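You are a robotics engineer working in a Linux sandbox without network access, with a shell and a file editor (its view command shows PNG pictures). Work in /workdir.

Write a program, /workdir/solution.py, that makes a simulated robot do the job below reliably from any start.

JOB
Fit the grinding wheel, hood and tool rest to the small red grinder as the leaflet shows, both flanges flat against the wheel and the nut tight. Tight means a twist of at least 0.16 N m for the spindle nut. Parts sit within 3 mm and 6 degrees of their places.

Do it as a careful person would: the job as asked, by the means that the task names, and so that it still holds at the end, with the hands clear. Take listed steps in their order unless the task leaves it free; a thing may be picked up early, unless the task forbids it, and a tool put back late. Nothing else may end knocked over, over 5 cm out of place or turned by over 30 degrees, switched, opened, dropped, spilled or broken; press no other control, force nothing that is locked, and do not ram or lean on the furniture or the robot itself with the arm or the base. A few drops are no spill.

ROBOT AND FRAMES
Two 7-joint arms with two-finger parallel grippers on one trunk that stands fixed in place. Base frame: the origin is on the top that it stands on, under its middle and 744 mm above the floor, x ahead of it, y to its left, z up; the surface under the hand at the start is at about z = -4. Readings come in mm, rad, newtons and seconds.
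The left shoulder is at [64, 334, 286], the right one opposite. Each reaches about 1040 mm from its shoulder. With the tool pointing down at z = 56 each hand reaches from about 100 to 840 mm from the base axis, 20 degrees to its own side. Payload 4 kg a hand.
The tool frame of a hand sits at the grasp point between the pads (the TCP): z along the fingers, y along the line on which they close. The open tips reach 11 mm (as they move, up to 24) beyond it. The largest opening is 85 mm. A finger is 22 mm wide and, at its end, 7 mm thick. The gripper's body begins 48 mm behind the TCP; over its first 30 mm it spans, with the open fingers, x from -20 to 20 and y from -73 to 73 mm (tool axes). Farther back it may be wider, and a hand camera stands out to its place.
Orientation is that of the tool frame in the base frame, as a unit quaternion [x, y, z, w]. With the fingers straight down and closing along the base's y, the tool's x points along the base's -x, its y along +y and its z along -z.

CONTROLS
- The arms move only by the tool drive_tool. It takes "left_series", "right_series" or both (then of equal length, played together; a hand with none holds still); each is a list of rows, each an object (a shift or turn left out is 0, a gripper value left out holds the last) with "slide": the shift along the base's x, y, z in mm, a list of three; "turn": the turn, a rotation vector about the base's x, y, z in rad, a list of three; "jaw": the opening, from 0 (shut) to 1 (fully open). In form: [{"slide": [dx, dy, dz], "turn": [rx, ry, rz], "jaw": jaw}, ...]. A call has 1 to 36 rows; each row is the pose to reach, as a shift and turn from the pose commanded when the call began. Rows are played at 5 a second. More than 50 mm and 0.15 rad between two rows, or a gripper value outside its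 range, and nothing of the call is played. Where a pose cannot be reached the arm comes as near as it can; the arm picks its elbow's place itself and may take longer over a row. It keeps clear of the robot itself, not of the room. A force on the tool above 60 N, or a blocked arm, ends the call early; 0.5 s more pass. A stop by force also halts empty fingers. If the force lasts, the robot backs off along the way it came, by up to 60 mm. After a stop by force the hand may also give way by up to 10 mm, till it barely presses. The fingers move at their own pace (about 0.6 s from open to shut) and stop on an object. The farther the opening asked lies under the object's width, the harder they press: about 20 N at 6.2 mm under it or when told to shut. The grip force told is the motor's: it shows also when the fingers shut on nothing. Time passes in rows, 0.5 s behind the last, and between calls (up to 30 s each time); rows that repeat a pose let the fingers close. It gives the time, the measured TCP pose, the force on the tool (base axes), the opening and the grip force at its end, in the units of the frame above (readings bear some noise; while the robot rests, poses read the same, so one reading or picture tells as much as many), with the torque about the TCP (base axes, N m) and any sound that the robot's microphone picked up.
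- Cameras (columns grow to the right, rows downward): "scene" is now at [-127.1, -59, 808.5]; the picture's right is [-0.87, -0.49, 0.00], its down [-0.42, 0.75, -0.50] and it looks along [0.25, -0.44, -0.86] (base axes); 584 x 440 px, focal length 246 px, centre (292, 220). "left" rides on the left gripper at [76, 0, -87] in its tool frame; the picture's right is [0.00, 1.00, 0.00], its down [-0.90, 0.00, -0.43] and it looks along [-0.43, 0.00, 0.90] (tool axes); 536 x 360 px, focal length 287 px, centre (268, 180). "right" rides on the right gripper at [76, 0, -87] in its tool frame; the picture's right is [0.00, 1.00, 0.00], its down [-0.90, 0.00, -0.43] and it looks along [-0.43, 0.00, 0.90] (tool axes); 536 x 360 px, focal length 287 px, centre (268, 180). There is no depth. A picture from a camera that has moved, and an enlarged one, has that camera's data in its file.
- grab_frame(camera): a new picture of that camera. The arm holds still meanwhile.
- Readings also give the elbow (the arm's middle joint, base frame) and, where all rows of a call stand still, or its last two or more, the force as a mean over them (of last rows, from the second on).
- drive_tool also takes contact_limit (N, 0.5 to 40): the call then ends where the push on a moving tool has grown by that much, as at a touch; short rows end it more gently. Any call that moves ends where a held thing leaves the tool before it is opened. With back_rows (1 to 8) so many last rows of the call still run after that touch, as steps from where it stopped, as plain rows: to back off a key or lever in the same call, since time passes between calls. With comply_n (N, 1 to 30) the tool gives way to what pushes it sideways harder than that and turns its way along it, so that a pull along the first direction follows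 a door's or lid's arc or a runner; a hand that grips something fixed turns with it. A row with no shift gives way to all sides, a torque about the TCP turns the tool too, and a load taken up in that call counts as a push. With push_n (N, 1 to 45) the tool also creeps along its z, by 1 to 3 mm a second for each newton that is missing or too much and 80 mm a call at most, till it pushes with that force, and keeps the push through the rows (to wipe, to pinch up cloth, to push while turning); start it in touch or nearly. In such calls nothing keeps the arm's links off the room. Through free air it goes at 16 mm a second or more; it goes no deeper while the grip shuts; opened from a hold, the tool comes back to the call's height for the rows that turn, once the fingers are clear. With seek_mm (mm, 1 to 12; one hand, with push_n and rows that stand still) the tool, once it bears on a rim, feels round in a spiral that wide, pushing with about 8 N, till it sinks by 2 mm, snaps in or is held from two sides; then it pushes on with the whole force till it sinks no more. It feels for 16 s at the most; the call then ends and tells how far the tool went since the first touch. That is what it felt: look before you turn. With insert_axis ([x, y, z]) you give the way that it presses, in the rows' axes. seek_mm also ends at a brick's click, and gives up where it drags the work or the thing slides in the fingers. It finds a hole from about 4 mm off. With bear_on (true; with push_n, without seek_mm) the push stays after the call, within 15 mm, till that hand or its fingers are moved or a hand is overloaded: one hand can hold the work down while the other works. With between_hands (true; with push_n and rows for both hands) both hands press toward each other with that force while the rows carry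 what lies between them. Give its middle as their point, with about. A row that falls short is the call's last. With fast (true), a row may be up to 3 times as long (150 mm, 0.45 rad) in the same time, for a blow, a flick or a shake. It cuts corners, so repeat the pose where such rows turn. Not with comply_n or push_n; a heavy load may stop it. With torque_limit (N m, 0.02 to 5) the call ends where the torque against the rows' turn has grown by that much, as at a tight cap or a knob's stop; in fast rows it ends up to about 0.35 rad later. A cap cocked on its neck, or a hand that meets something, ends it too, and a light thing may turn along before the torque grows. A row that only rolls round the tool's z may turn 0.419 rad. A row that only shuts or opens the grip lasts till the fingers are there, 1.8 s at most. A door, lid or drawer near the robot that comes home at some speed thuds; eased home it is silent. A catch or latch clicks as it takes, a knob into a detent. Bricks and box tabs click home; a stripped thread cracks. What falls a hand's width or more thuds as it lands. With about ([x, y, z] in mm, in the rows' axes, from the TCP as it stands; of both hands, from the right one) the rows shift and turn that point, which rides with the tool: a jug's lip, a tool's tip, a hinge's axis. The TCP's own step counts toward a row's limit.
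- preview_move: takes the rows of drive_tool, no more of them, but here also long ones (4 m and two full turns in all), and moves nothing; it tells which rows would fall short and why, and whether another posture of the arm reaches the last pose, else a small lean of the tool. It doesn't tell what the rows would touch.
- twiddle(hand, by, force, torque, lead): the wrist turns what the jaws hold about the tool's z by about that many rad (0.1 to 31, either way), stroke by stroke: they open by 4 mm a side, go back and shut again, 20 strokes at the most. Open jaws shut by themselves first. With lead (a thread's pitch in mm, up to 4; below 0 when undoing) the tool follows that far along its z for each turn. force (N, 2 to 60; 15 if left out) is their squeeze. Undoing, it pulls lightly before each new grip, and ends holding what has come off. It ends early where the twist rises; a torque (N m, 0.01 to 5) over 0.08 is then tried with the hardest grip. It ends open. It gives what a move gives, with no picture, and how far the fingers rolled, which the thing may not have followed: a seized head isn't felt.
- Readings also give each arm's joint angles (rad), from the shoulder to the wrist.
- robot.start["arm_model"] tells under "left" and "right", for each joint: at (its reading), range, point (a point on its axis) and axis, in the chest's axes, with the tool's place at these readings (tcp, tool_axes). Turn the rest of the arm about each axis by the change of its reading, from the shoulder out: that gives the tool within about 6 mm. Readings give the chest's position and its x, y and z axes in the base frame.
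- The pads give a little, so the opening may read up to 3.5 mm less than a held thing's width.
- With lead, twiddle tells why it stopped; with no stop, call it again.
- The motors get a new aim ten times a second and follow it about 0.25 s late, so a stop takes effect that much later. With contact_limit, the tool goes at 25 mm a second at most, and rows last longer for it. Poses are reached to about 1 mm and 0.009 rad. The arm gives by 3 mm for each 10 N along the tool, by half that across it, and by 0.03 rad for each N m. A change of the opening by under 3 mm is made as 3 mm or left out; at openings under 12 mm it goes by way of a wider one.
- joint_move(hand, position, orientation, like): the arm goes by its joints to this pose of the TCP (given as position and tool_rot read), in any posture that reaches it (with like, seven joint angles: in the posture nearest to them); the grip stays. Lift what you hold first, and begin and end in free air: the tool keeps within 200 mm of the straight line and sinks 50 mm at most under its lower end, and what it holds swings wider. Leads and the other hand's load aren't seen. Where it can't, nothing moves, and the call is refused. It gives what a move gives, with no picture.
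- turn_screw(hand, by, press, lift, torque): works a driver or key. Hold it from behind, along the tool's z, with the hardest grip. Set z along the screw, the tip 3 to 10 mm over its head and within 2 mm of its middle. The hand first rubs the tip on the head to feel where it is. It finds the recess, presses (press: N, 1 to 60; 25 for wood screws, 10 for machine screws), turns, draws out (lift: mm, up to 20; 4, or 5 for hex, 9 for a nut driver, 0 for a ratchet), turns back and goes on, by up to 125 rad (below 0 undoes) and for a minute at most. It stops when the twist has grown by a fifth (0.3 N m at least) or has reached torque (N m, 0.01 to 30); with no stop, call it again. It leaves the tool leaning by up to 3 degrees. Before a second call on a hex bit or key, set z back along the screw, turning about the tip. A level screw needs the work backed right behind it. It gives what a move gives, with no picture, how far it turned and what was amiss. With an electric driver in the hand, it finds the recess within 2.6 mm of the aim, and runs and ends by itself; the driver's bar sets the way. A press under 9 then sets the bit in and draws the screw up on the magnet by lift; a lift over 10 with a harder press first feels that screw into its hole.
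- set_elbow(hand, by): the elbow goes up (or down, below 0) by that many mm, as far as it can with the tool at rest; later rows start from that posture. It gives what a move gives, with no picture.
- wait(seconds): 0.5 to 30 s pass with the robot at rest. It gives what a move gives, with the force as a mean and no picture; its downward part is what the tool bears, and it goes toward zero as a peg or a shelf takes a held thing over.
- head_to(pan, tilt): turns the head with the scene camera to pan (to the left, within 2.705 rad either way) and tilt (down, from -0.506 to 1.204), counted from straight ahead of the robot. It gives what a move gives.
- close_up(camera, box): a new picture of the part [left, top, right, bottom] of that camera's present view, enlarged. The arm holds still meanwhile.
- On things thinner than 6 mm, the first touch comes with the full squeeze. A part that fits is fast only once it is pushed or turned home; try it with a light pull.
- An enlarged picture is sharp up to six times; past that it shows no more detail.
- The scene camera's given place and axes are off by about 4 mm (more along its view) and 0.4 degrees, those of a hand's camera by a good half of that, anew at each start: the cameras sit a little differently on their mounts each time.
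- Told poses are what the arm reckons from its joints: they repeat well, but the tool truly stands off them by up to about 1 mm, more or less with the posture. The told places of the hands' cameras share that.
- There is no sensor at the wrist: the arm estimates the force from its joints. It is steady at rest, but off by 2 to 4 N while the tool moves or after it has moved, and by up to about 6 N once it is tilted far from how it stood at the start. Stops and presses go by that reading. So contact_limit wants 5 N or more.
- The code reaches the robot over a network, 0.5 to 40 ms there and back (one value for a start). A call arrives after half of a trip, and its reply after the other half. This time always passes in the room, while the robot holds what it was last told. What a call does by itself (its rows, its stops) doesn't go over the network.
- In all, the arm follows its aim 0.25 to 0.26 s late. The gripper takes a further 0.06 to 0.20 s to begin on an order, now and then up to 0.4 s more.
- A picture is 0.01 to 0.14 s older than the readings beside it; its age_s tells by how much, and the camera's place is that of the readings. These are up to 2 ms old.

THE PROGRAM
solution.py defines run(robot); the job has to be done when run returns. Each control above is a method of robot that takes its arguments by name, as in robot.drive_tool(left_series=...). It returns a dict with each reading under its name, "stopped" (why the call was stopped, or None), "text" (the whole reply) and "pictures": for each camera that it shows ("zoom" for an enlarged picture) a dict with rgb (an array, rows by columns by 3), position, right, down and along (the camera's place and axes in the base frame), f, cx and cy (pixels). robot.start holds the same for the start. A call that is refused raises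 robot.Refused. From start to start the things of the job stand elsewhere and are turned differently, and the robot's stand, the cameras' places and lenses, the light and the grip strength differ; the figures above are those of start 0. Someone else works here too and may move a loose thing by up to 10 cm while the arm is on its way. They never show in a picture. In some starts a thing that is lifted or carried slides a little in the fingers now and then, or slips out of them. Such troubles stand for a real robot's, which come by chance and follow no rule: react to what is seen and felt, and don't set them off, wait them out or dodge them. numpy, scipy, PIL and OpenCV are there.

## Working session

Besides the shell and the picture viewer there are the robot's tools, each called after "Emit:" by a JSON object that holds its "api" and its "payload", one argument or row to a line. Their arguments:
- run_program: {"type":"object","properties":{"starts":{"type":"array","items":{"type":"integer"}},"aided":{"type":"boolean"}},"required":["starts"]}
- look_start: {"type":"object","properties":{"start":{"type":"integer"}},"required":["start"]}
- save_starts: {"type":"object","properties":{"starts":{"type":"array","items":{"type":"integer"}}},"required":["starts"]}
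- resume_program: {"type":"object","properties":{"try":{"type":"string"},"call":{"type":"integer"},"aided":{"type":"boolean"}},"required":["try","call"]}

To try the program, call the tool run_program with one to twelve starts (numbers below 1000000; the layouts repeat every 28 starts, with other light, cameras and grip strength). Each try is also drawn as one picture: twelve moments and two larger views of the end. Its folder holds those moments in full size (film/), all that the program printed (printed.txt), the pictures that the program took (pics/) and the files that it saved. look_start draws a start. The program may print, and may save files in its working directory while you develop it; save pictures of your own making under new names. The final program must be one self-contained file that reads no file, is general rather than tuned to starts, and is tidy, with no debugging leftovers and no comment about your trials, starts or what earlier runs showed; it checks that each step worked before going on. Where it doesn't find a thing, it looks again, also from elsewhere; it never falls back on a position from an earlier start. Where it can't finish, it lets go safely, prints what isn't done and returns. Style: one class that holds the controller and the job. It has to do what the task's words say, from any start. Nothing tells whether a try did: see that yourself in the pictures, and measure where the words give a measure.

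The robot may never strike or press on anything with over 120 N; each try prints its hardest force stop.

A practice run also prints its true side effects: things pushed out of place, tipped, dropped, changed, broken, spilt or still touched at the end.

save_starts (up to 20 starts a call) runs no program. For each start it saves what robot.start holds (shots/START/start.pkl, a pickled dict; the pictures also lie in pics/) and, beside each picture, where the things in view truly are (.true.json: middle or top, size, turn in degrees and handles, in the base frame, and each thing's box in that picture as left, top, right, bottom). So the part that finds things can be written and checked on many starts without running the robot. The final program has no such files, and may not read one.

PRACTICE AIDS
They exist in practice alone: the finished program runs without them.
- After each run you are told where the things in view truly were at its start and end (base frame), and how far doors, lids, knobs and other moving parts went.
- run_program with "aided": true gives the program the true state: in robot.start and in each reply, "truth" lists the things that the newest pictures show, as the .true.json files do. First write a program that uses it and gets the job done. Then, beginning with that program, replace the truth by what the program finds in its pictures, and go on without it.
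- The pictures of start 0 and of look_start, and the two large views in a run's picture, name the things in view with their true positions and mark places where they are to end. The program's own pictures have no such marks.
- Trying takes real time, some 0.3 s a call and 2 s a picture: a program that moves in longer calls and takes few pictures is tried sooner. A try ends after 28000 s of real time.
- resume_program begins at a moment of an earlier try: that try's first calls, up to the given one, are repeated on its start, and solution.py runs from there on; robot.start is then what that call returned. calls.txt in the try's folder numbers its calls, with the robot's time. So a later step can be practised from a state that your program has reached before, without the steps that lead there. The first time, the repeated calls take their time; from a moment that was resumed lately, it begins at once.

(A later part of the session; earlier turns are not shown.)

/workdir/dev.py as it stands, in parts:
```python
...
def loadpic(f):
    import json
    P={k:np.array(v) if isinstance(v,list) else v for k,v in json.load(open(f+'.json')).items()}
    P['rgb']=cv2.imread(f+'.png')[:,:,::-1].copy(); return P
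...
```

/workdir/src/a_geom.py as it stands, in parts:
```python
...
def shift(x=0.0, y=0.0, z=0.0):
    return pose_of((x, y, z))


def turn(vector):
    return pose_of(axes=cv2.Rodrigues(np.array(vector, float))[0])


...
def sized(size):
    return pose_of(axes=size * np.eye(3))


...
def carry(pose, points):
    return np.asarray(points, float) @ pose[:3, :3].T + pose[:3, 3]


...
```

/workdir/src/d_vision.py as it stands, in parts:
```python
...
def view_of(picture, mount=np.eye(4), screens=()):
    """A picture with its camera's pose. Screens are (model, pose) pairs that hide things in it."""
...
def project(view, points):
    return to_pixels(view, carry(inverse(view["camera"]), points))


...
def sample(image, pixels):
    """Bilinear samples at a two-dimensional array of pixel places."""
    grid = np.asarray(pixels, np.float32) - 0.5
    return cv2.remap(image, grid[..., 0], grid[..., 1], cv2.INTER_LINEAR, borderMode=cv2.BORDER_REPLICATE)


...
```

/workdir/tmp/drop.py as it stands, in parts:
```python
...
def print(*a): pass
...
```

View /workdir/tmp/m.png

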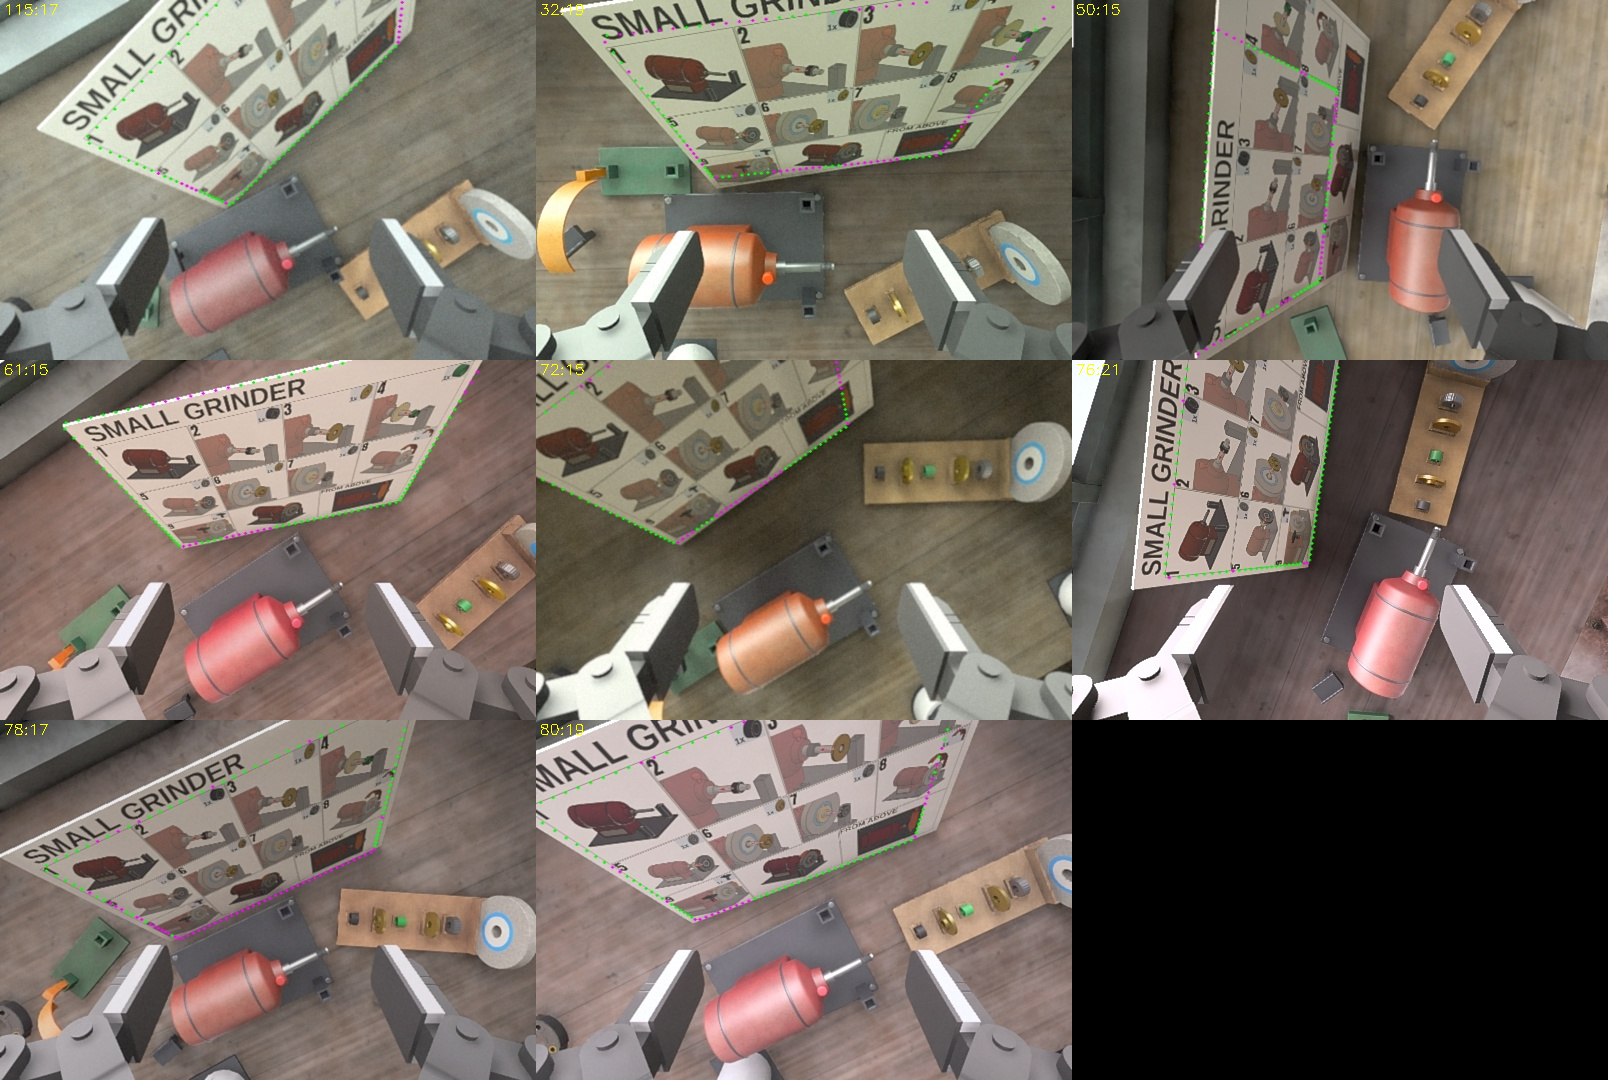

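```bash
cd /workdir && grep "note leaflet" runs/041_start61/log.txt | tail -3 | cut -c1-100; ls runs/041_start61/pics | grep png | tr '\n' ' '; python - <<'E'
from dev import *
import re
txt=open('runs/041_start61/log.txt').read()
N=[shift(*np.array(a.split(),float))@turn(np.radians(float(y))*Z)@sized(float(k)) for a,y,k in re.findall(r'note leaflet \d \[(.*?)\] y(\S+) t\S+ k(\S+)',txt)]
F=sorted(glob.glob('runs/041_start61/pics/*.png'))
ims=[]
sc=[i for i,f in enumerate(F) if 'scene' in f]
for f,p in ((F[sc[1]+1],min(N,key=lambda p:-p[1,3])),([f for f in F if 'right' in f or 'left' in f][-1],N[-1])):
    v=view_of(loadpic(f[:-4]))
    x,r=np.meshgrid(np.arange(-220,220,.6),np.linspace(1.05,-.05,551))
    P=np.stack([x,147*r-96,2+263*r],-1)
    ims.append(sample(v['rgb'],project(v,carry(p,P)))[:,:,::-1])
cv2.imwrite('tmp/m.png',np.hstack(ims))
im=ims[1].mean(2); pr=np.median(im[60:500],0); pr=pr-cv2.medianBlur(pr.astype(np.uint8),15).ravel(); print([round(-220+.6*i,1) for i in range(2,len(pr)-2) if pr[i]<-6 and pr[i]==pr[i-2:i+3].min()])
pr=np.median(im[:,60:680],1); pr=pr-cv2.medianBlur(pr.astype(np.uint8),15).ravel(); print([round(1.05-.002*i,3) for i in range(2,len(pr)-2) if pr[i]<-4 and pr[i]==pr[i-2:i+3].min()])
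E
```

```text
  32    42 note leaflet 0 [559.8 252.2  -3.3] y-86.8 t0.0 k0.958 ERR [2.8 0.2 1.6] true [557.0, 252.
  32    42 note leaflet 0 [ 502.5 -661.8   -3.9] y-107.2 t0.0 k0.960 ERR [ 4.5 -4.8  1.3] true [498.
  32    42 note leaflet 0 [ 499.9 -657.4   -0.3] y-107.6 t0.0 k0.950 ERR [ 1.9 -0.4  3.5] true [498.
000_left.png 000_right.png 000_scene.png 002_zoom.png 004_right.png 008_zoom.png 010_left.png 014_scene.png 015_zoom.png 017_scene.png 018_zoom.png 019_zoom.png 020_zoom.png 021_zoom.png 022_zoom.png 028_right.png 029_zoom.png 034_right.png 035_zoom.png 037_zoom.png 039_scene.png [-197.2, -191.2, -112.0, -61.6, -44.8, -26.2, -9.4, 51.2, 84.2, 115.4, 199.4]
[0.89, 0.306][ WARN:0@0.257] global loadsave.cpp:1063 imwrite_ Unsupported depth image for selected encoder is fallbacked to CV_8U.
```

View /workdir/tmp/m.png

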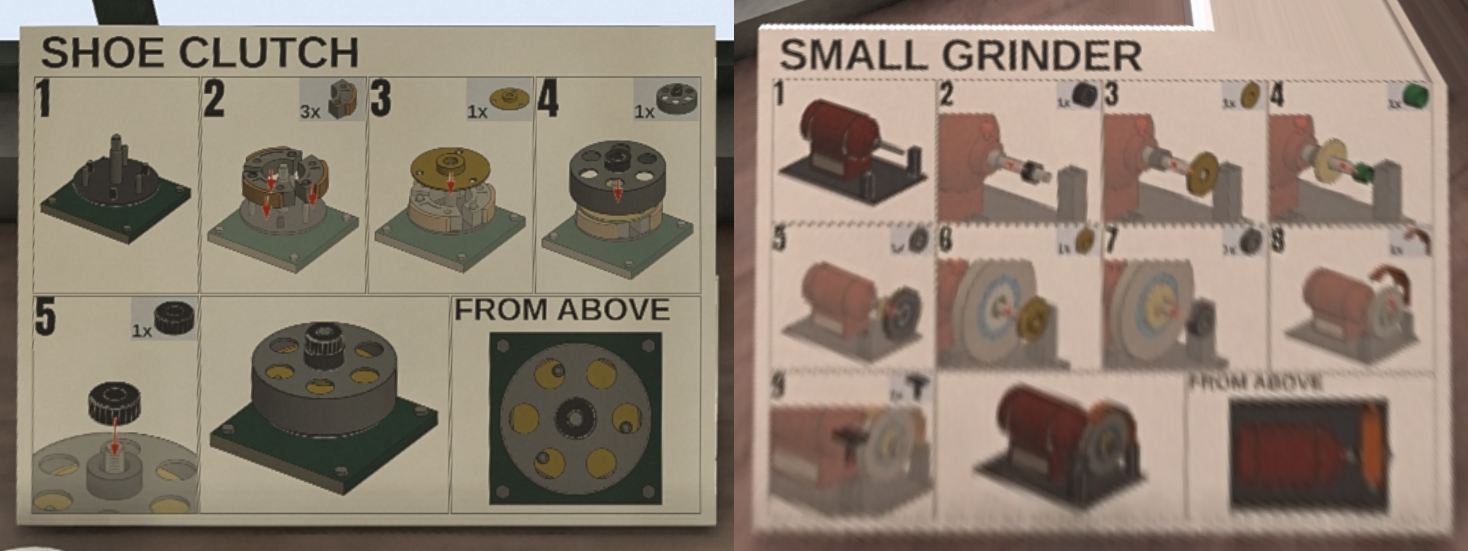

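```bash
cd /workdir && ls && wc -l src/*.py && cat src/c_kit.py && cat tmp/lf1.py tmp/lf2.py tmp/stop.py
```

```text
__pycache__
base.py
bz.py
dev.py
ed.py
ev.py
ex1.py
ex2.py
fitfing.py
fitgr.py
fithd.py
fitrk.py
hook.py
lay.py
lg.sh
log.txt
mh.py
mk.sh
mont.py
old
ov.py
pics
pv.py
rc.py
replay.py
rs.py
runs
rv.py
s3.sh
shots
show.py
sl.py
sm.sh
solution.py
src
start0
t.py
t2.py
tab.py
tmp
tr.py
tw.py
   95 src/a_geom.py
  116 src/b_shape.py
  115 src/c_kit.py
  280 src/d_vision.py
  107 src/e_arm.py
  106 src/f_grasp.py
  890 src/g_job.py
 1709 total
# ---------------------------------------------------------------- the kit, at its nominal size
# The grinder's frame has its origin in the spindle's shoulder, x out along the spindle and z up.
# Every part's frame lies parallel to it once the part is fitted.

SPINDLE_HEIGHT, SPINDLE_RADIUS, THREAD_START, SPINDLE_END = 100.0, 6.35, 64.5, 67.3
SOCKET_X, SOCKET_Y, SOCKET_TOP, PEG_DEPTH, PLATE_TOP, BOARD = 32.0, 82.5, -31.5, 23.0, -93.0, 9.0
WORKPLACE = [(SOCKET_X, -SOCKET_Y, -30), (SOCKET_X, SOCKET_Y, -30), (40, 0, 7)]


def grinder_model():
    pieces = cone(0, SPINDLE_RADIUS, 48, SPINDLE_RADIUS, 2) + ring(48, SPINDLE_RADIUS, 1.5)
    pieces += drum(48, SPINDLE_RADIUS, THREAD_START, SPINDLE_RADIUS)
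    pieces += cone(THREAD_START, 5, SPINDLE_END, 5, 1) + ring(SPINDLE_END, 5, 1) + disc(-12, 0, 9.5, 2)
    pieces += cone(-26, 22.1, -12, 19.05, 2) + ring(-12, 19.05, 3) + ring(-26, 22.1, 3)
    pieces += cone(-39.5, 46, -26, 22.1, 5) + drum(-48, 50.2, -39.5, 46)
    pieces += cone(-190, 50.2, -48, 50.2, 6) + drum(-208, 45, -190, 50.2)
    pieces += block((-170, -39, PLATE_TOP), (-60, 39, -30)) + block((-28, -8, 22), (-12, 8, 40))
    for y in (-SOCKET_Y, SOCKET_Y):
        pieces += box((SOCKET_X - 11, y - 11, PLATE_TOP), (SOCKET_X + 11, y + 11, SOCKET_TOP), 3)
        pieces += oblong(SOCKET_X, y, SOCKET_TOP, 7.7, 7.7, 2)
    pieces += oblong(-75.75, 0, PLATE_TOP, 135.25, 94.8, 6)
    pieces += block((-211, -94.8, -SPINDLE_HEIGHT), (59.5, 94.8, PLATE_TOP))
    pieces += paint("red", (-180, -140, -100, -55), (-30, 30), [0]) + paint("red", [-20], [0], [0])
    return model_of(pieces + paint("grey", (10, 50), (-55, 0, 55), [PLATE_TOP]))


def bored(pieces, faces, bore):
    return model_of(pieces + ring(faces[0], bore, 1.2) + ring(faces[1], bore, 1.2))


def flange_model(hub_side):
    pieces = disc(-2.5, 2.5, 24, 2) + disc(*sorted((2.5 * hub_side, 7.5 * hub_side)), 12.1, 1.5)
    return bored(pieces + paint("yellow", [0], (-12, 12), (-12, 12)), (-2.5 * hub_side, 7.5 * hub_side), 7.3)


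def hood_model():
    span = (0.012, 2.176)
    pieces = ring(-16, 74, 3, span) + ring(16, 74, 3, span) + ring(-16, 56.8, 3, span)
    for angle in span:
        out = np.array([0, np.cos(angle), np.sin(angle)])
        pieces += line(74 * out - 16 * X, 74 * out + 16 * X, 2) + line(74 * out - 16 * X, 57 * out - 16 * X, 3)
    cuts = np.linspace(*span, 17)
    for start, end in zip(cuts, cuts[1:]):
        out = np.array([0, np.cos((start + end) / 2), np.sin((start + end) / 2)])
        pieces += paint("red", [0], [73 * out[1]], [73 * out[2]])
        for inner, x in ((71, 16), (57.1, -14)):
            pieces.append(("solid", np.array([
                [*out, 73.75], [*-out, -inner], [-1, 0, 0, 16], [1, 0, 0, x],
                [0, np.sin(start), -np.cos(start), 0.04], [0, -np.sin(end), np.cos(end), 0.04]])))
    return model_of(pieces + box((-6, SOCKET_Y - 6, -54.5), (6, SOCKET_Y + 6, 13), 3))


def rest_model():
    profile = [(-16, -10), (16, -10), (16, 0), (-13.2, 0), (-13.2, 4.8), (-16, 4.8)]
    pieces = block((-24, -16, -10), (24, 16, 0)) + block((-24, -16, 0), (24, -13.2, 4.8))
    for x in (-24, 24):
        pieces += loop([(x, *corner) for corner in profile], 2)
    for corner in profile:
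        pieces += line((-24, *corner), (24, *corner), 2)
    return model_of(pieces + box((-6, -5.5, -53), (6, 6.5, -9), 2) + paint("grey", (-17, 0, 17), (-9, 9), [-5]))


def leaflet_model():
    pieces = loop([(-210, -96, 2), (210, -96, 2), (210, 51, 265), (-210, 51, 265)], 12)
    for rise in np.linspace(0.1, 0.8, 5):
        pieces += paint("printed", np.linspace(-170, 170, 5), [147 * rise - 96], [265 * rise])
        pieces += paint("pale", (-203, 203), [147 * rise - 96], [265 * rise])
    (_, planes), corners = block((-210, -96, 0), (210, 96, 265))
    return model_of(pieces + [("solid", np.vstack([planes, [0, -0.873, 0.488, 84.7]])), corners])


GRINDER = grinder_model()
COLLAR = bored(disc(-6.75, 6.75, 11.5, 1.2) + paint("grey", [0], (-6, 6), (-6, 6)), (-6.75, 6.75), 7.3)
BUSH = bored(disc(-7, 7, 9.8, 1.2) + ring(-7.8, 9, 1.2) + ring(7.8, 9, 1.2) + drum(-7.8, 9, 7.8, 9)
             + paint("green", [0], (-5, 5), (-5, 5)), (-7.8, 7.8), 7.3)
NUT = bored(cone(-5.5, 16.8, 5.5, 16.8, 1.5) + ring(-5.5, 16.7, 4) + ring(5.5, 16.7, 4)
            + drum(-6.5, 15.8, 6.5, 15.8) + ring(-6.5, 15.8, 1.5) + ring(6.5, 15.8, 1.5)
            + paint("grey", [0], (-8, 8), (-8, 8)), (-6.5, 6.5), 6.25)
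WHEEL = bored(cone(-8, 62.3, 8, 62.3, 1.2) + ring(-8, 62.3, 4) + ring(8, 62.3, 4)
              + paint("pale", [0], (-37, 37), (-37, 37)), (-8, 8), 10.5)
HOLDER = model_of(box((-75, -40, 0), (75, 40, BOARD), 4) + box((-61, -11, BOARD), (-39, 11, 34), 3)
                  + box((39, -11, BOARD), (61, 11, 34), 3))
LEAFLET = leaflet_model()

# A part: its model, where it sits on the grinder, how wide it is between the fingers, and for those
# that go on the spindle their radius, their faces and their pocket (middle, half length, half width, top).
Part = collections.namedtuple("Part", "model seat width radius faces pocket", defaults=[None] * 3)
PARTS = {
    "collar": Part(COLLAR, (6.75, 0, 0), 23, 11.5, (-6.75, 6.75), (-124.3, 11.3, 14, 13.8)),
    "inner flange": Part(flange_model(-1), (21, 0, 0), 48, 24, (-7.5, 2.5), (-79.9, 7, 24, 19)),
    "bush": Part(BUSH, (31.3, 0, 0), 19.6, 9.8, (-7.8, 7.8), (-35, 12.1, 12.6, 13.1)),
    "wheel": Part(WHEEL, (31.5, 0, 0), 16, 62.5, (-8, 8), (115.5, 12.5, 53, 32)),
    "outer flange": Part(flange_model(1), (42.5, 0, 0), 48, 24, (-2.5, 7.5), (15.2, 7, 24, 19)),
    "nut": Part(NUT, (57, 0, 0), 34, 17, (-6.5, 6.5), (60.5, 11.1, 18.1, 15.7)),
    "hood": Part(hood_model(), (SOCKET_X, 0, 0), 32),
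    "tool rest": Part(rest_model(), (SOCKET_X, -SOCKET_Y - 0.5, -1.5), 48),
}
STACK = [name for name, part in PARTS.items() if part.pocket]


def rack_model():
    pieces = box((-150, -55, 0), (150, 55, BOARD), 8)
    pieces += paint("yellow", np.linspace(-135, 135, 6), (-42, 42), [BOARD])
    for x, half_x, half_y, top in (PARTS[name].pocket for name in STACK):
        pieces += oblong(x, 0, top, half_x, half_y, 6) + block((x - half_x, -half_y, 0), (x + half_x, half_y, top))
    return model_of(pieces)


def in_rack(name):
    return shift(PARTS[name].pocket[0], 0, BOARD + PARTS[name].radius)


RACK = rack_model()


from dev import *
import re,time,sys,json
T=pickle.load(open('tmp/leaf.pkl','rb'))
def case(d):
    s=int(re.search(r'start(\d+)',d)[1]); txt=open(d+'/log.txt').read()
    G=re.findall(r'note grinder \[(.*?)\] y(\S+) t\S+ k(\S+)',txt)
    if not G: return
    g=shift(*np.array(G[0][0].split(),float))@turn(np.radians(float(G[0][1]))*Z)@sized(float(G[0][2])); bench=g[2,3]-100*size_of(g)
    st,rec=pickle.load(open(d+'/rec.pkl','rb'))
    cols=[(COLUMN,shift(*st['arm_model'][h]['point'][0][:2])@turn(-np.pi/2*Y)) for h in HANDS]
    files=sorted(glob.glob(d+'/pics/*.png'),key=lambda p:int(p.split('/')[-1].split('_')[0]))[3:]
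    recs=[]; S=dict(st)
    for c,k,R in rec:
        S={**S,**R}
        if c in('grab_frame','close_up'): recs.append((c,k,S))
    V=[]
    for f,(c,k,R) in zip(files[4:],recs[4:]):
        if c!='grab_frame': continue
        cam=k['camera']; scr=list(cols)
        if cam!='scene': scr+=[(fingers(R[cam+'_gripper_width']),pose_of(R[cam+'_position'],Rot.from_quat(R[cam+'_tool_rot']).as_matrix()))]
        V.append(view_of(loadpic(f[:-4]),screens=scr))
        if len(V)==6: break
    N=[shift(*np.array(a.split(),float))@turn(np.radians(float(y))*Z)@sized(float(k)) for a,y,k in re.findall(r'note leaflet \d \[(.*?)\] y(\S+) t\S+ k(\S+)',txt)]
    L=min(T[s%28],key=lambda l:np.linalg.norm(l[0]-g[:3,3]))
    return V,g,bench,N,L
def err(p,L): return np.hypot(*(p[:2,3]-L[0][:2]))
exec(open('tmp/lf1.py').read())
D=['runs/031_start32','runs/035_start50','runs/038_start115','runs/040_start78','runs/040_start80']+sorted(glob.glob('runs/039*')+glob.glob('runs/040*')+glob.glob('runs/035*'))
for d in D:
    c=case(d)
    if not c: continue
    V,g,bench,N,L=c; t=time.process_time()
    stances=[shift(z=bench)@turn(np.radians(a)*Z)@sized(k) for a in range(-150,-29,4) for k in(.94,1,1.06)]
    mem=[(LEAFLET,ALONE)]; views=V[1:3]
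    C=N+[p for _,p in search(V[2],mem,stances,bench,8,g[:3,3],400)]
    R=[refine(views,mem,p,(5,5,3,0,0,.1,.03),(12,8,5,3,2)) for p in C]
    print(d[5:],np.round(carry(inverse(g),L[0])[:2]),int(L[1]-np.degrees(heading(g))),' '.join('%.2f:%d'%(s,err(p,L)) for s,p in R),'%.1fs'%(time.process_time()-t))

def _stop(self): raise KeyboardInterrupt
class _Stop(Exception): pass
def _stop(self): raise _Stop
Fitter.measure_grinder = _stop
_w = Fitter.work
def _w2(self):
    try: _w(self)
    except _Stop: pass
    self.robot.head_to(pan=2.6, tilt=-0.4); self.robot.grab_frame(camera='scene')
Fitter.work = _w2
```

```bash
cd /workdir && cat src/d_vision.py
```

```text
# ---------------------------------------------------------------- pictures

def view_of(picture, mount=np.eye(4), screens=()):
    """A picture with its camera's pose. Screens are (model, pose) pairs that hide things in it."""
    axes = np.column_stack([picture["right"], picture["down"], picture["along"]])
    camera = pose_of(picture["position"], Rotation.from_matrix(axes).as_matrix())
    rgb = np.asarray(picture["rgb"], np.float32)
    return {"camera": camera @ mount, "f": picture["f"], "centre": np.array([picture["cx"], picture["cy"]]),
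            "rgb": rgb, "tone": np.log(cv2.GaussianBlur(rgb, (0, 0), 0.6) + 0.5 * rgb.mean() + 1),
            "screens": list(screens)}


def to_pixels(view, local):
    return view["centre"] + view["f"] * local[..., :2] / np.maximum(local[..., 2:], 1.0)


def project(view, points):
    return to_pixels(view, carry(inverse(view["camera"]), points))


def on_level(view, pixels, z):
    """Where the rays through pixels meet the level plane at z."""
    flat = (np.asarray(pixels, float) - view["centre"]) / view["f"]
    rays = np.concatenate([flat, np.ones_like(flat[..., :1])], -1) @ view["camera"][:3, :3].T
    eye = view["camera"][:3, 3]
    return eye + rays * (z - eye[2]) / np.minimum(rays[..., 2:], -1e-3)


def in_sight(view, points, skip=None):
    pixels = project(view, points)
    seen = ((pixels > 2) & (pixels < np.array(view["rgb"].shape[1::-1]) - 2)).all(-1)
    for model, pose in view["screens"]:
        if model is not skip:
            back = inverse(pose)
            seen[seen] = ~hidden(model, carry(back, points[seen]), carry(back, view["camera"][:3, 3]))
    return seen


def seen_edges(view, model, pose):
    points, tangents = outline(model, carry(inverse(pose), view["camera"][:3, 3]))
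    seen = in_sight(view, carry(pose, points), skip=model)
    return points[seen], tangents[seen]


def sample(image, pixels):
    """Bilinear samples at a two-dimensional array of pixel places."""
    grid = np.asarray(pixels, np.float32) - 0.5
    return cv2.remap(image, grid[..., 0], grid[..., 1], cv2.INTER_LINEAR, borderMode=cv2.BORDER_REPLICATE)


def probe(view, model, pose, reach):
    """The picture's edges that lie within reach of each seen edge point, across it."""
    points, tangents = seen_edges(view, model, pose)
    if len(points) < 3:
        return None
    local = inverse(view["camera"]) @ pose
    pixels = to_pixels(view, carry(local, points))
    along = unit(to_pixels(view, carry(local, points + 0.1 * tangents)) - pixels)
    normals = np.stack([-along[:, 1], along[:, 0]], 1)
    zoom = view["f"] / np.median(carry(local, points)[:, 2])
    half = int(np.clip(reach * zoom, 2, 60)) + 3
    steps = np.arange(-half, half + 1.0)
    across = pixels[:, None] + steps[:, None] * normals[:, None]
    strips = [np.mean([sample(view["tone"], across + (k + j) * along[:, None]) for j in (-0.5, 0.5)], 0)
              for k in (-2, 0, 2)]
    slopes = np.array([strip[:, 2:] - strip[:, :-2] for strip in strips])
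    mean = slopes.mean(0)
    strength = np.sqrt(np.maximum((mean ** 2).sum(-1) - 1.5 * slopes.var(0).sum(-1), 0))
    before, middle, after = strength[:, :-2], strength[:, 1:-1], strength[:, 2:]
    peak = (middle > before) & (middle >= after)
    offsets = steps[2:-2] + peak * 0.5 * (before - after) / np.minimum(before - 2 * middle + after, -1e-9)
    halo = cv2.dilate(middle.astype(np.float32), np.ones((1, 7), np.uint8))
    weights = peak * middle ** 2 / (middle ** 2 + 0.07 ** 2) * (middle > 0.3 * halo)
    return {"points": points, "pixels": pixels, "normals": normals,
            "offsets": offsets, "weights": weights, "zoom": zoom}


def fit(scene, spread, blurs):
    """Adjusts parameters till the edges of scene(parameters), a list of (view, model, pose), lie on
    the pictures' edges. The parameters start at 0 and are expected within about their spread; blurs
    are the distances over which edges attract, stage by stage. Returns the parameters and, for each
    entry of the scene, the numbers of edge points that are confirmed and that are in sight."""
    spread = np.asarray(spread, float)
    values = np.zeros(len(spread))

    def misses(trial):
        return [((project(view, carry(pose, found["points"])) - found["pixels"]) * found["normals"]).sum(1)
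                for (view, _, pose), found in zip(scene(trial), probes) if found]

    for blur in blurs:
        probes = [probe(view, model, pose, 3 * blur) for view, model, pose in scene(values)]
        live = [found for found in probes if found]
        if not live:
            break
        rates = [np.stack(columns, 1) / 1e-3
                 for columns in zip(*(misses(values + 1e-3 * step) for step in np.diag(spread)))]
        change = np.zeros(len(spread))
        for _ in range(8):
            matrix, pull = np.eye(len(spread)), -values / spread
            for found, rate in zip(live, rates):
                sigma = max(0.7, blur * found["zoom"])
                odds = found["weights"] * np.exp(-0.5 * ((found["offsets"] - (rate @ change)[:, None]) / sigma) ** 2)
                total = odds.sum(1) + 1e-9
                weight = total / (total + 0.15) / sigma ** 2
                matrix += rate.T @ (rate * weight[:, None])
                pull += rate.T @ (weight * (odds * found["offsets"]).sum(1) / total)
            change = np.linalg.solve(matrix, pull)
        values = values + change * spread
    return values, np.array([support(*entry) for entry in scene(values)])


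def support(view, model, pose):
    """The numbers of edge points that the picture confirms, and that are in sight."""
    found = probe(view, model, pose, 0.5)
    if not found:
        return 0.0, 0
    near = np.abs(found["offsets"]) < max(1.0, 0.25 * found["zoom"])
    return (found["weights"] * near).max(1).sum(), len(near)


def share(counts):
    confirmed, in_view = np.reshape(counts, (-1, 2)).sum(0)
    return confirmed / (in_view + 5)


def evidence(counts):
    """How much speaks for a pose: the more edges are in sight and confirmed, the more."""
    return np.sum(np.dot(counts, (1, -0.4)))


def resemblance(view, model, pose):
    """How well, from 0 to 1, a picture shows a part's contour all round, with its colour inside."""
    found = probe(view, model, pose, 1.5)
    if not found:
        return 0
    camera = inverse(pose) @ view["camera"]
    eye, aside = camera[:3, 3], found["normals"] @ camera[:3, :2].T
    inward = sum(side * hidden(model, 2 * (found["points"] + 0.8 * side * aside) - eye, eye) for side in (-1, 1))
    tones = sample(view["tone"], project(view, carry(pose, [found["points"] + 1.5 * inward[:, None] * aside])))[0]
    hues, own = tones @ [(1, -1), (0, 2), (-1, -1)], np.array(HUES[COATS[int(model["paint"][0, 3])]])
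    expected = np.outer((hues @ own / (own @ own)).clip(1, 2.2), own)
    discolour = np.linalg.norm(hues - expected, axis=1) / (0.5 + 0.3 * np.linalg.norm(own))
    edged = (found["weights"] * (np.abs(found["offsets"]) < max(1.5, 0.8 * found["zoom"]))).max(1) > 0.3
    shown = (edged * np.exp(-discolour ** 4))[inward != 0]
    spots = np.linalg.svd(found["pixels"] - found["pixels"].mean(0), full_matrices=False)[0]
    sectors = np.floor(np.arctan2(*((spots - spots.min(0)) / np.ptp(spots, axis=0) - 0.5)[inward != 0].T) * 8 / np.pi)
    return sum(shown[sectors == sector].mean() for sector in set(sectors)) / max(len(set(sectors)), 13)


def ranked(results):
    """Results that begin with their score, the best first."""
    return sorted(results, key=lambda result: -result[0])


def best_of(results):
    return ranked(results)[0]


def distinct(results, keep, apart=np.inf, unlike=0.6):
    """The best of some (score, pose) pairs, without those that lie near a better one and are turned like it."""
    best = []
    for score, pose in ranked(results):
        if len(best) < keep and all(np.linalg.norm(pose[:3, 3] - other[:3, 3]) > apart
                                    or np.linalg.norm(pose[:3, :3] - other[:3, :3]) > unlike for _, other in best):
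            best.append((score, pose))
    return best


def refine(views, members, pose, spread, blurs, axes=np.eye(3)):
    """Fits the pose of a thing whose members are (model, pose) pairs. The spread is that of its shift and
    its turn along the axes, and of its size. Returns the share of its edges that is confirmed, and the pose."""
    def placed(values):
        return nudged(pose, axes @ values[:3], axes @ values[3:6]) @ sized(1 + values[6])

    values, counts = fit(lambda trial: [(view, model, placed(trial) @ local)
                                        for view in views for model, local in members],
                         np.maximum(spread, 1e-7), blurs)
    return share(counts), placed(values)


def triangulate(views, model, pose, lean=0.1):
    """Fits a pose in two views whose rays may miss each other a little.
    Returns a score for it, the lesser resemblance, and the pose."""
    skew = unit(np.cross(*(pose[:3, 3] - view["camera"][:3, 3] for view in views)))

    def scene(trial):
        return [(view, model, nudged(pose, trial[:3] + miss * trial[6] * skew, trial[3:6]))
                for view, miss in zip(views, (1, 0))]

    values, counts = fit(scene, (5, 5, 10, lean, lean, 0.1, 1), np.geomspace(3, 0.25, 6))
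    likeness = min(resemblance(*entry) for entry in scene(values))
    return evidence(counts) + 120 * likeness, likeness, scene(values)[1][2]


def cue_maps(view, slack, bench):
    """Maps of where edges of eight directions lie within slack pixels, followed by one for each tint."""
    tone = view["tone"]
    across, down = cv2.Sobel(tone, -1, 1, 0) / 4, cv2.Sobel(tone, -1, 0, 1) / 4
    spot = cv2.getStructuringElement(cv2.MORPH_ELLIPSE, (2 * int(slack) + 1,) * 2)
    maps = []
    for cos, sin in ((np.cos(angle), np.sin(angle)) for angle in np.arange(8) * np.pi / 8):
        slope = (np.linalg.norm(across * cos + down * sin, axis=2)
                 - 1.5 * np.linalg.norm(down * cos - across * sin, axis=2)).clip(0)
        near = cv2.GaussianBlur(cv2.dilate(slope ** 2 / (slope ** 2 + 0.08 ** 2), spot), (0, 0), slack / 2)
        maps.append(near - 0.8 * cv2.blur(near, (int(12 * slack),) * 2))
    grid = np.stack(np.meshgrid(np.arange(4, tone.shape[1], 8), np.arange(4, tone.shape[0], 8)), -1)
    ground = on_level(view, grid, bench + 36)
    clear = in_sight(view, ground)
    close = clear & (np.linalg.norm((ground - view["camera"][:3, 3])[..., :2], axis=-1) < 600)
    ground_tone = np.median(tone[4::8, 4::8][close | ~close.any()], 0)
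    maps += [cv2.GaussianBlur(((tone - ground_tone) @ tint).clip(0, 1), (0, 0), slack / 2) - 0.3
             for tint in TINTS.values()]
    corners = cv2.cornerMinEigenVal(tone.mean(2), int(5 * slack))
    maps.append((corners / 0.002).clip(0, 1) - 0.3)
    maps = np.array(maps, np.float32) * cv2.resize(clear.astype(np.float32), tone.shape[1::-1])
    maps[:, [0, -1]] = 0
    return maps


def cues(view, members, pose, count=70):
    """Points of a thing in the base frame, each with the number of the map that should show it."""
    edges, paints = [], []
    for model, local in members:
        placed = pose @ local
        points, tangents = outline(model, carry(inverse(placed), view["camera"][:3, 3]))
        along = project(view, carry(placed, points + 0.1 * tangents)) - project(view, carry(placed, points))
        direction = np.round(np.arctan2(along[:, 0], -along[:, 1]) * 8 / np.pi) % 8
        edges.append(np.column_stack([carry(placed, points), direction]))
        paints.append(np.column_stack([carry(placed, model["paint"][:, :3]), model["paint"][:, 3] + 8]))
    edges = np.vstack(edges)
    return edges[np.linspace(0, len(edges) - 1, count).astype(int)], np.vstack(paints)


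def search(view, members, stances, bench, slack, centre, radius, keep=5):
    """The likeliest poses of a thing that stands within radius of centre in one of the stances, which
    are its poses at x = y = 0. Slack is the search's grain in mm."""
    eye, height = view["camera"][:3, 3], view["rgb"].shape[0]
    zoom = view["f"] / np.linalg.norm(eye - (*centre[:2], bench))
    slack = max(slack, 1.5 / zoom)
    maps = cue_maps(view, slack * zoom, bench)
    maps = maps.reshape(-1, maps.shape[2])
    back = inverse(view["camera"])
    tiles = int(np.ceil(4 * radius / (eye[2] - bench)))
    strips = np.array_split(np.arange(-radius, radius + 1, 1.2 * slack), tiles)
    found = []
    for xs, ys in itertools.product(strips, repeat=2):
        places = np.stack(np.meshgrid(xs + centre[0], ys + centre[1], [0.0]), -1).reshape(-1, 3)
        places = places[np.linalg.norm(places[:, :2] - centre[:2], axis=1) <= radius]
        places = places[in_sight(dict(view, screens=()), places + bench * Z)][:32000]
        if not len(places):
            continue
        middle = places.mean(0)
        offsets = ((places - middle) @ back[:3, :3].T).astype(np.float32)
        for stance in stances:
            edges, paints = cues(view, members, shift(*middle) @ stance)
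            rows = np.vstack([edges, paints])
            weights = np.r_[np.full(len(edges), 1 / len(edges)), np.full(len(paints), 0.5 / len(paints))]
            x, y, z = offsets.T[:, :, None] + carry(back, rows[:, :3]).T[:, None].astype(np.float32)
            scale = np.float32(view["f"]) / np.maximum(z, 1)
            across = x * scale + np.float32(view["centre"][0] - 0.5)
            down = (y * scale + np.float32(view["centre"][1] - 0.5)).clip(0, height - 1)
            scores = cv2.remap(maps, across, down + (height * rows[:, 3]).astype(np.float32),
                               cv2.INTER_NEAREST) @ weights.astype(np.float32)
            found.append((scores.max(), shift(*places[scores.argmax()]) @ stance))
    return distinct(found, keep, 4 * slack)


def bare_places(view, bench):
    """Places round which the view shows nothing but the bench, each with the radius that is free."""
    span = np.arange(-300, 301, 5)
    grid = np.stack(np.meshgrid(span, span, [0]), -1)[:, :, 0] + on_level(view, view["centre"], bench)
    seen, tone = in_sight(dict(view, screens=()), grid), sample(view["tone"], project(view, grid))
    light = tone.mean(-1)
    hue = tone - light[..., None]
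    plain = (seen & (np.linalg.norm(hue - np.median(hue[seen], 0), axis=-1) < 0.09)
             & (np.abs(light - cv2.blur(light, (5, 5))) < 0.1) & (np.abs(light - np.median(light[seen])) < 0.4))
    free = 5 * cv2.distanceTransform(np.pad(plain, 1).astype(np.uint8), cv2.DIST_L2, 3)[1:-1:6, 1:-1:6]
    return np.column_stack([grid[::6, ::6][free > 45], free[free > 45]])
```

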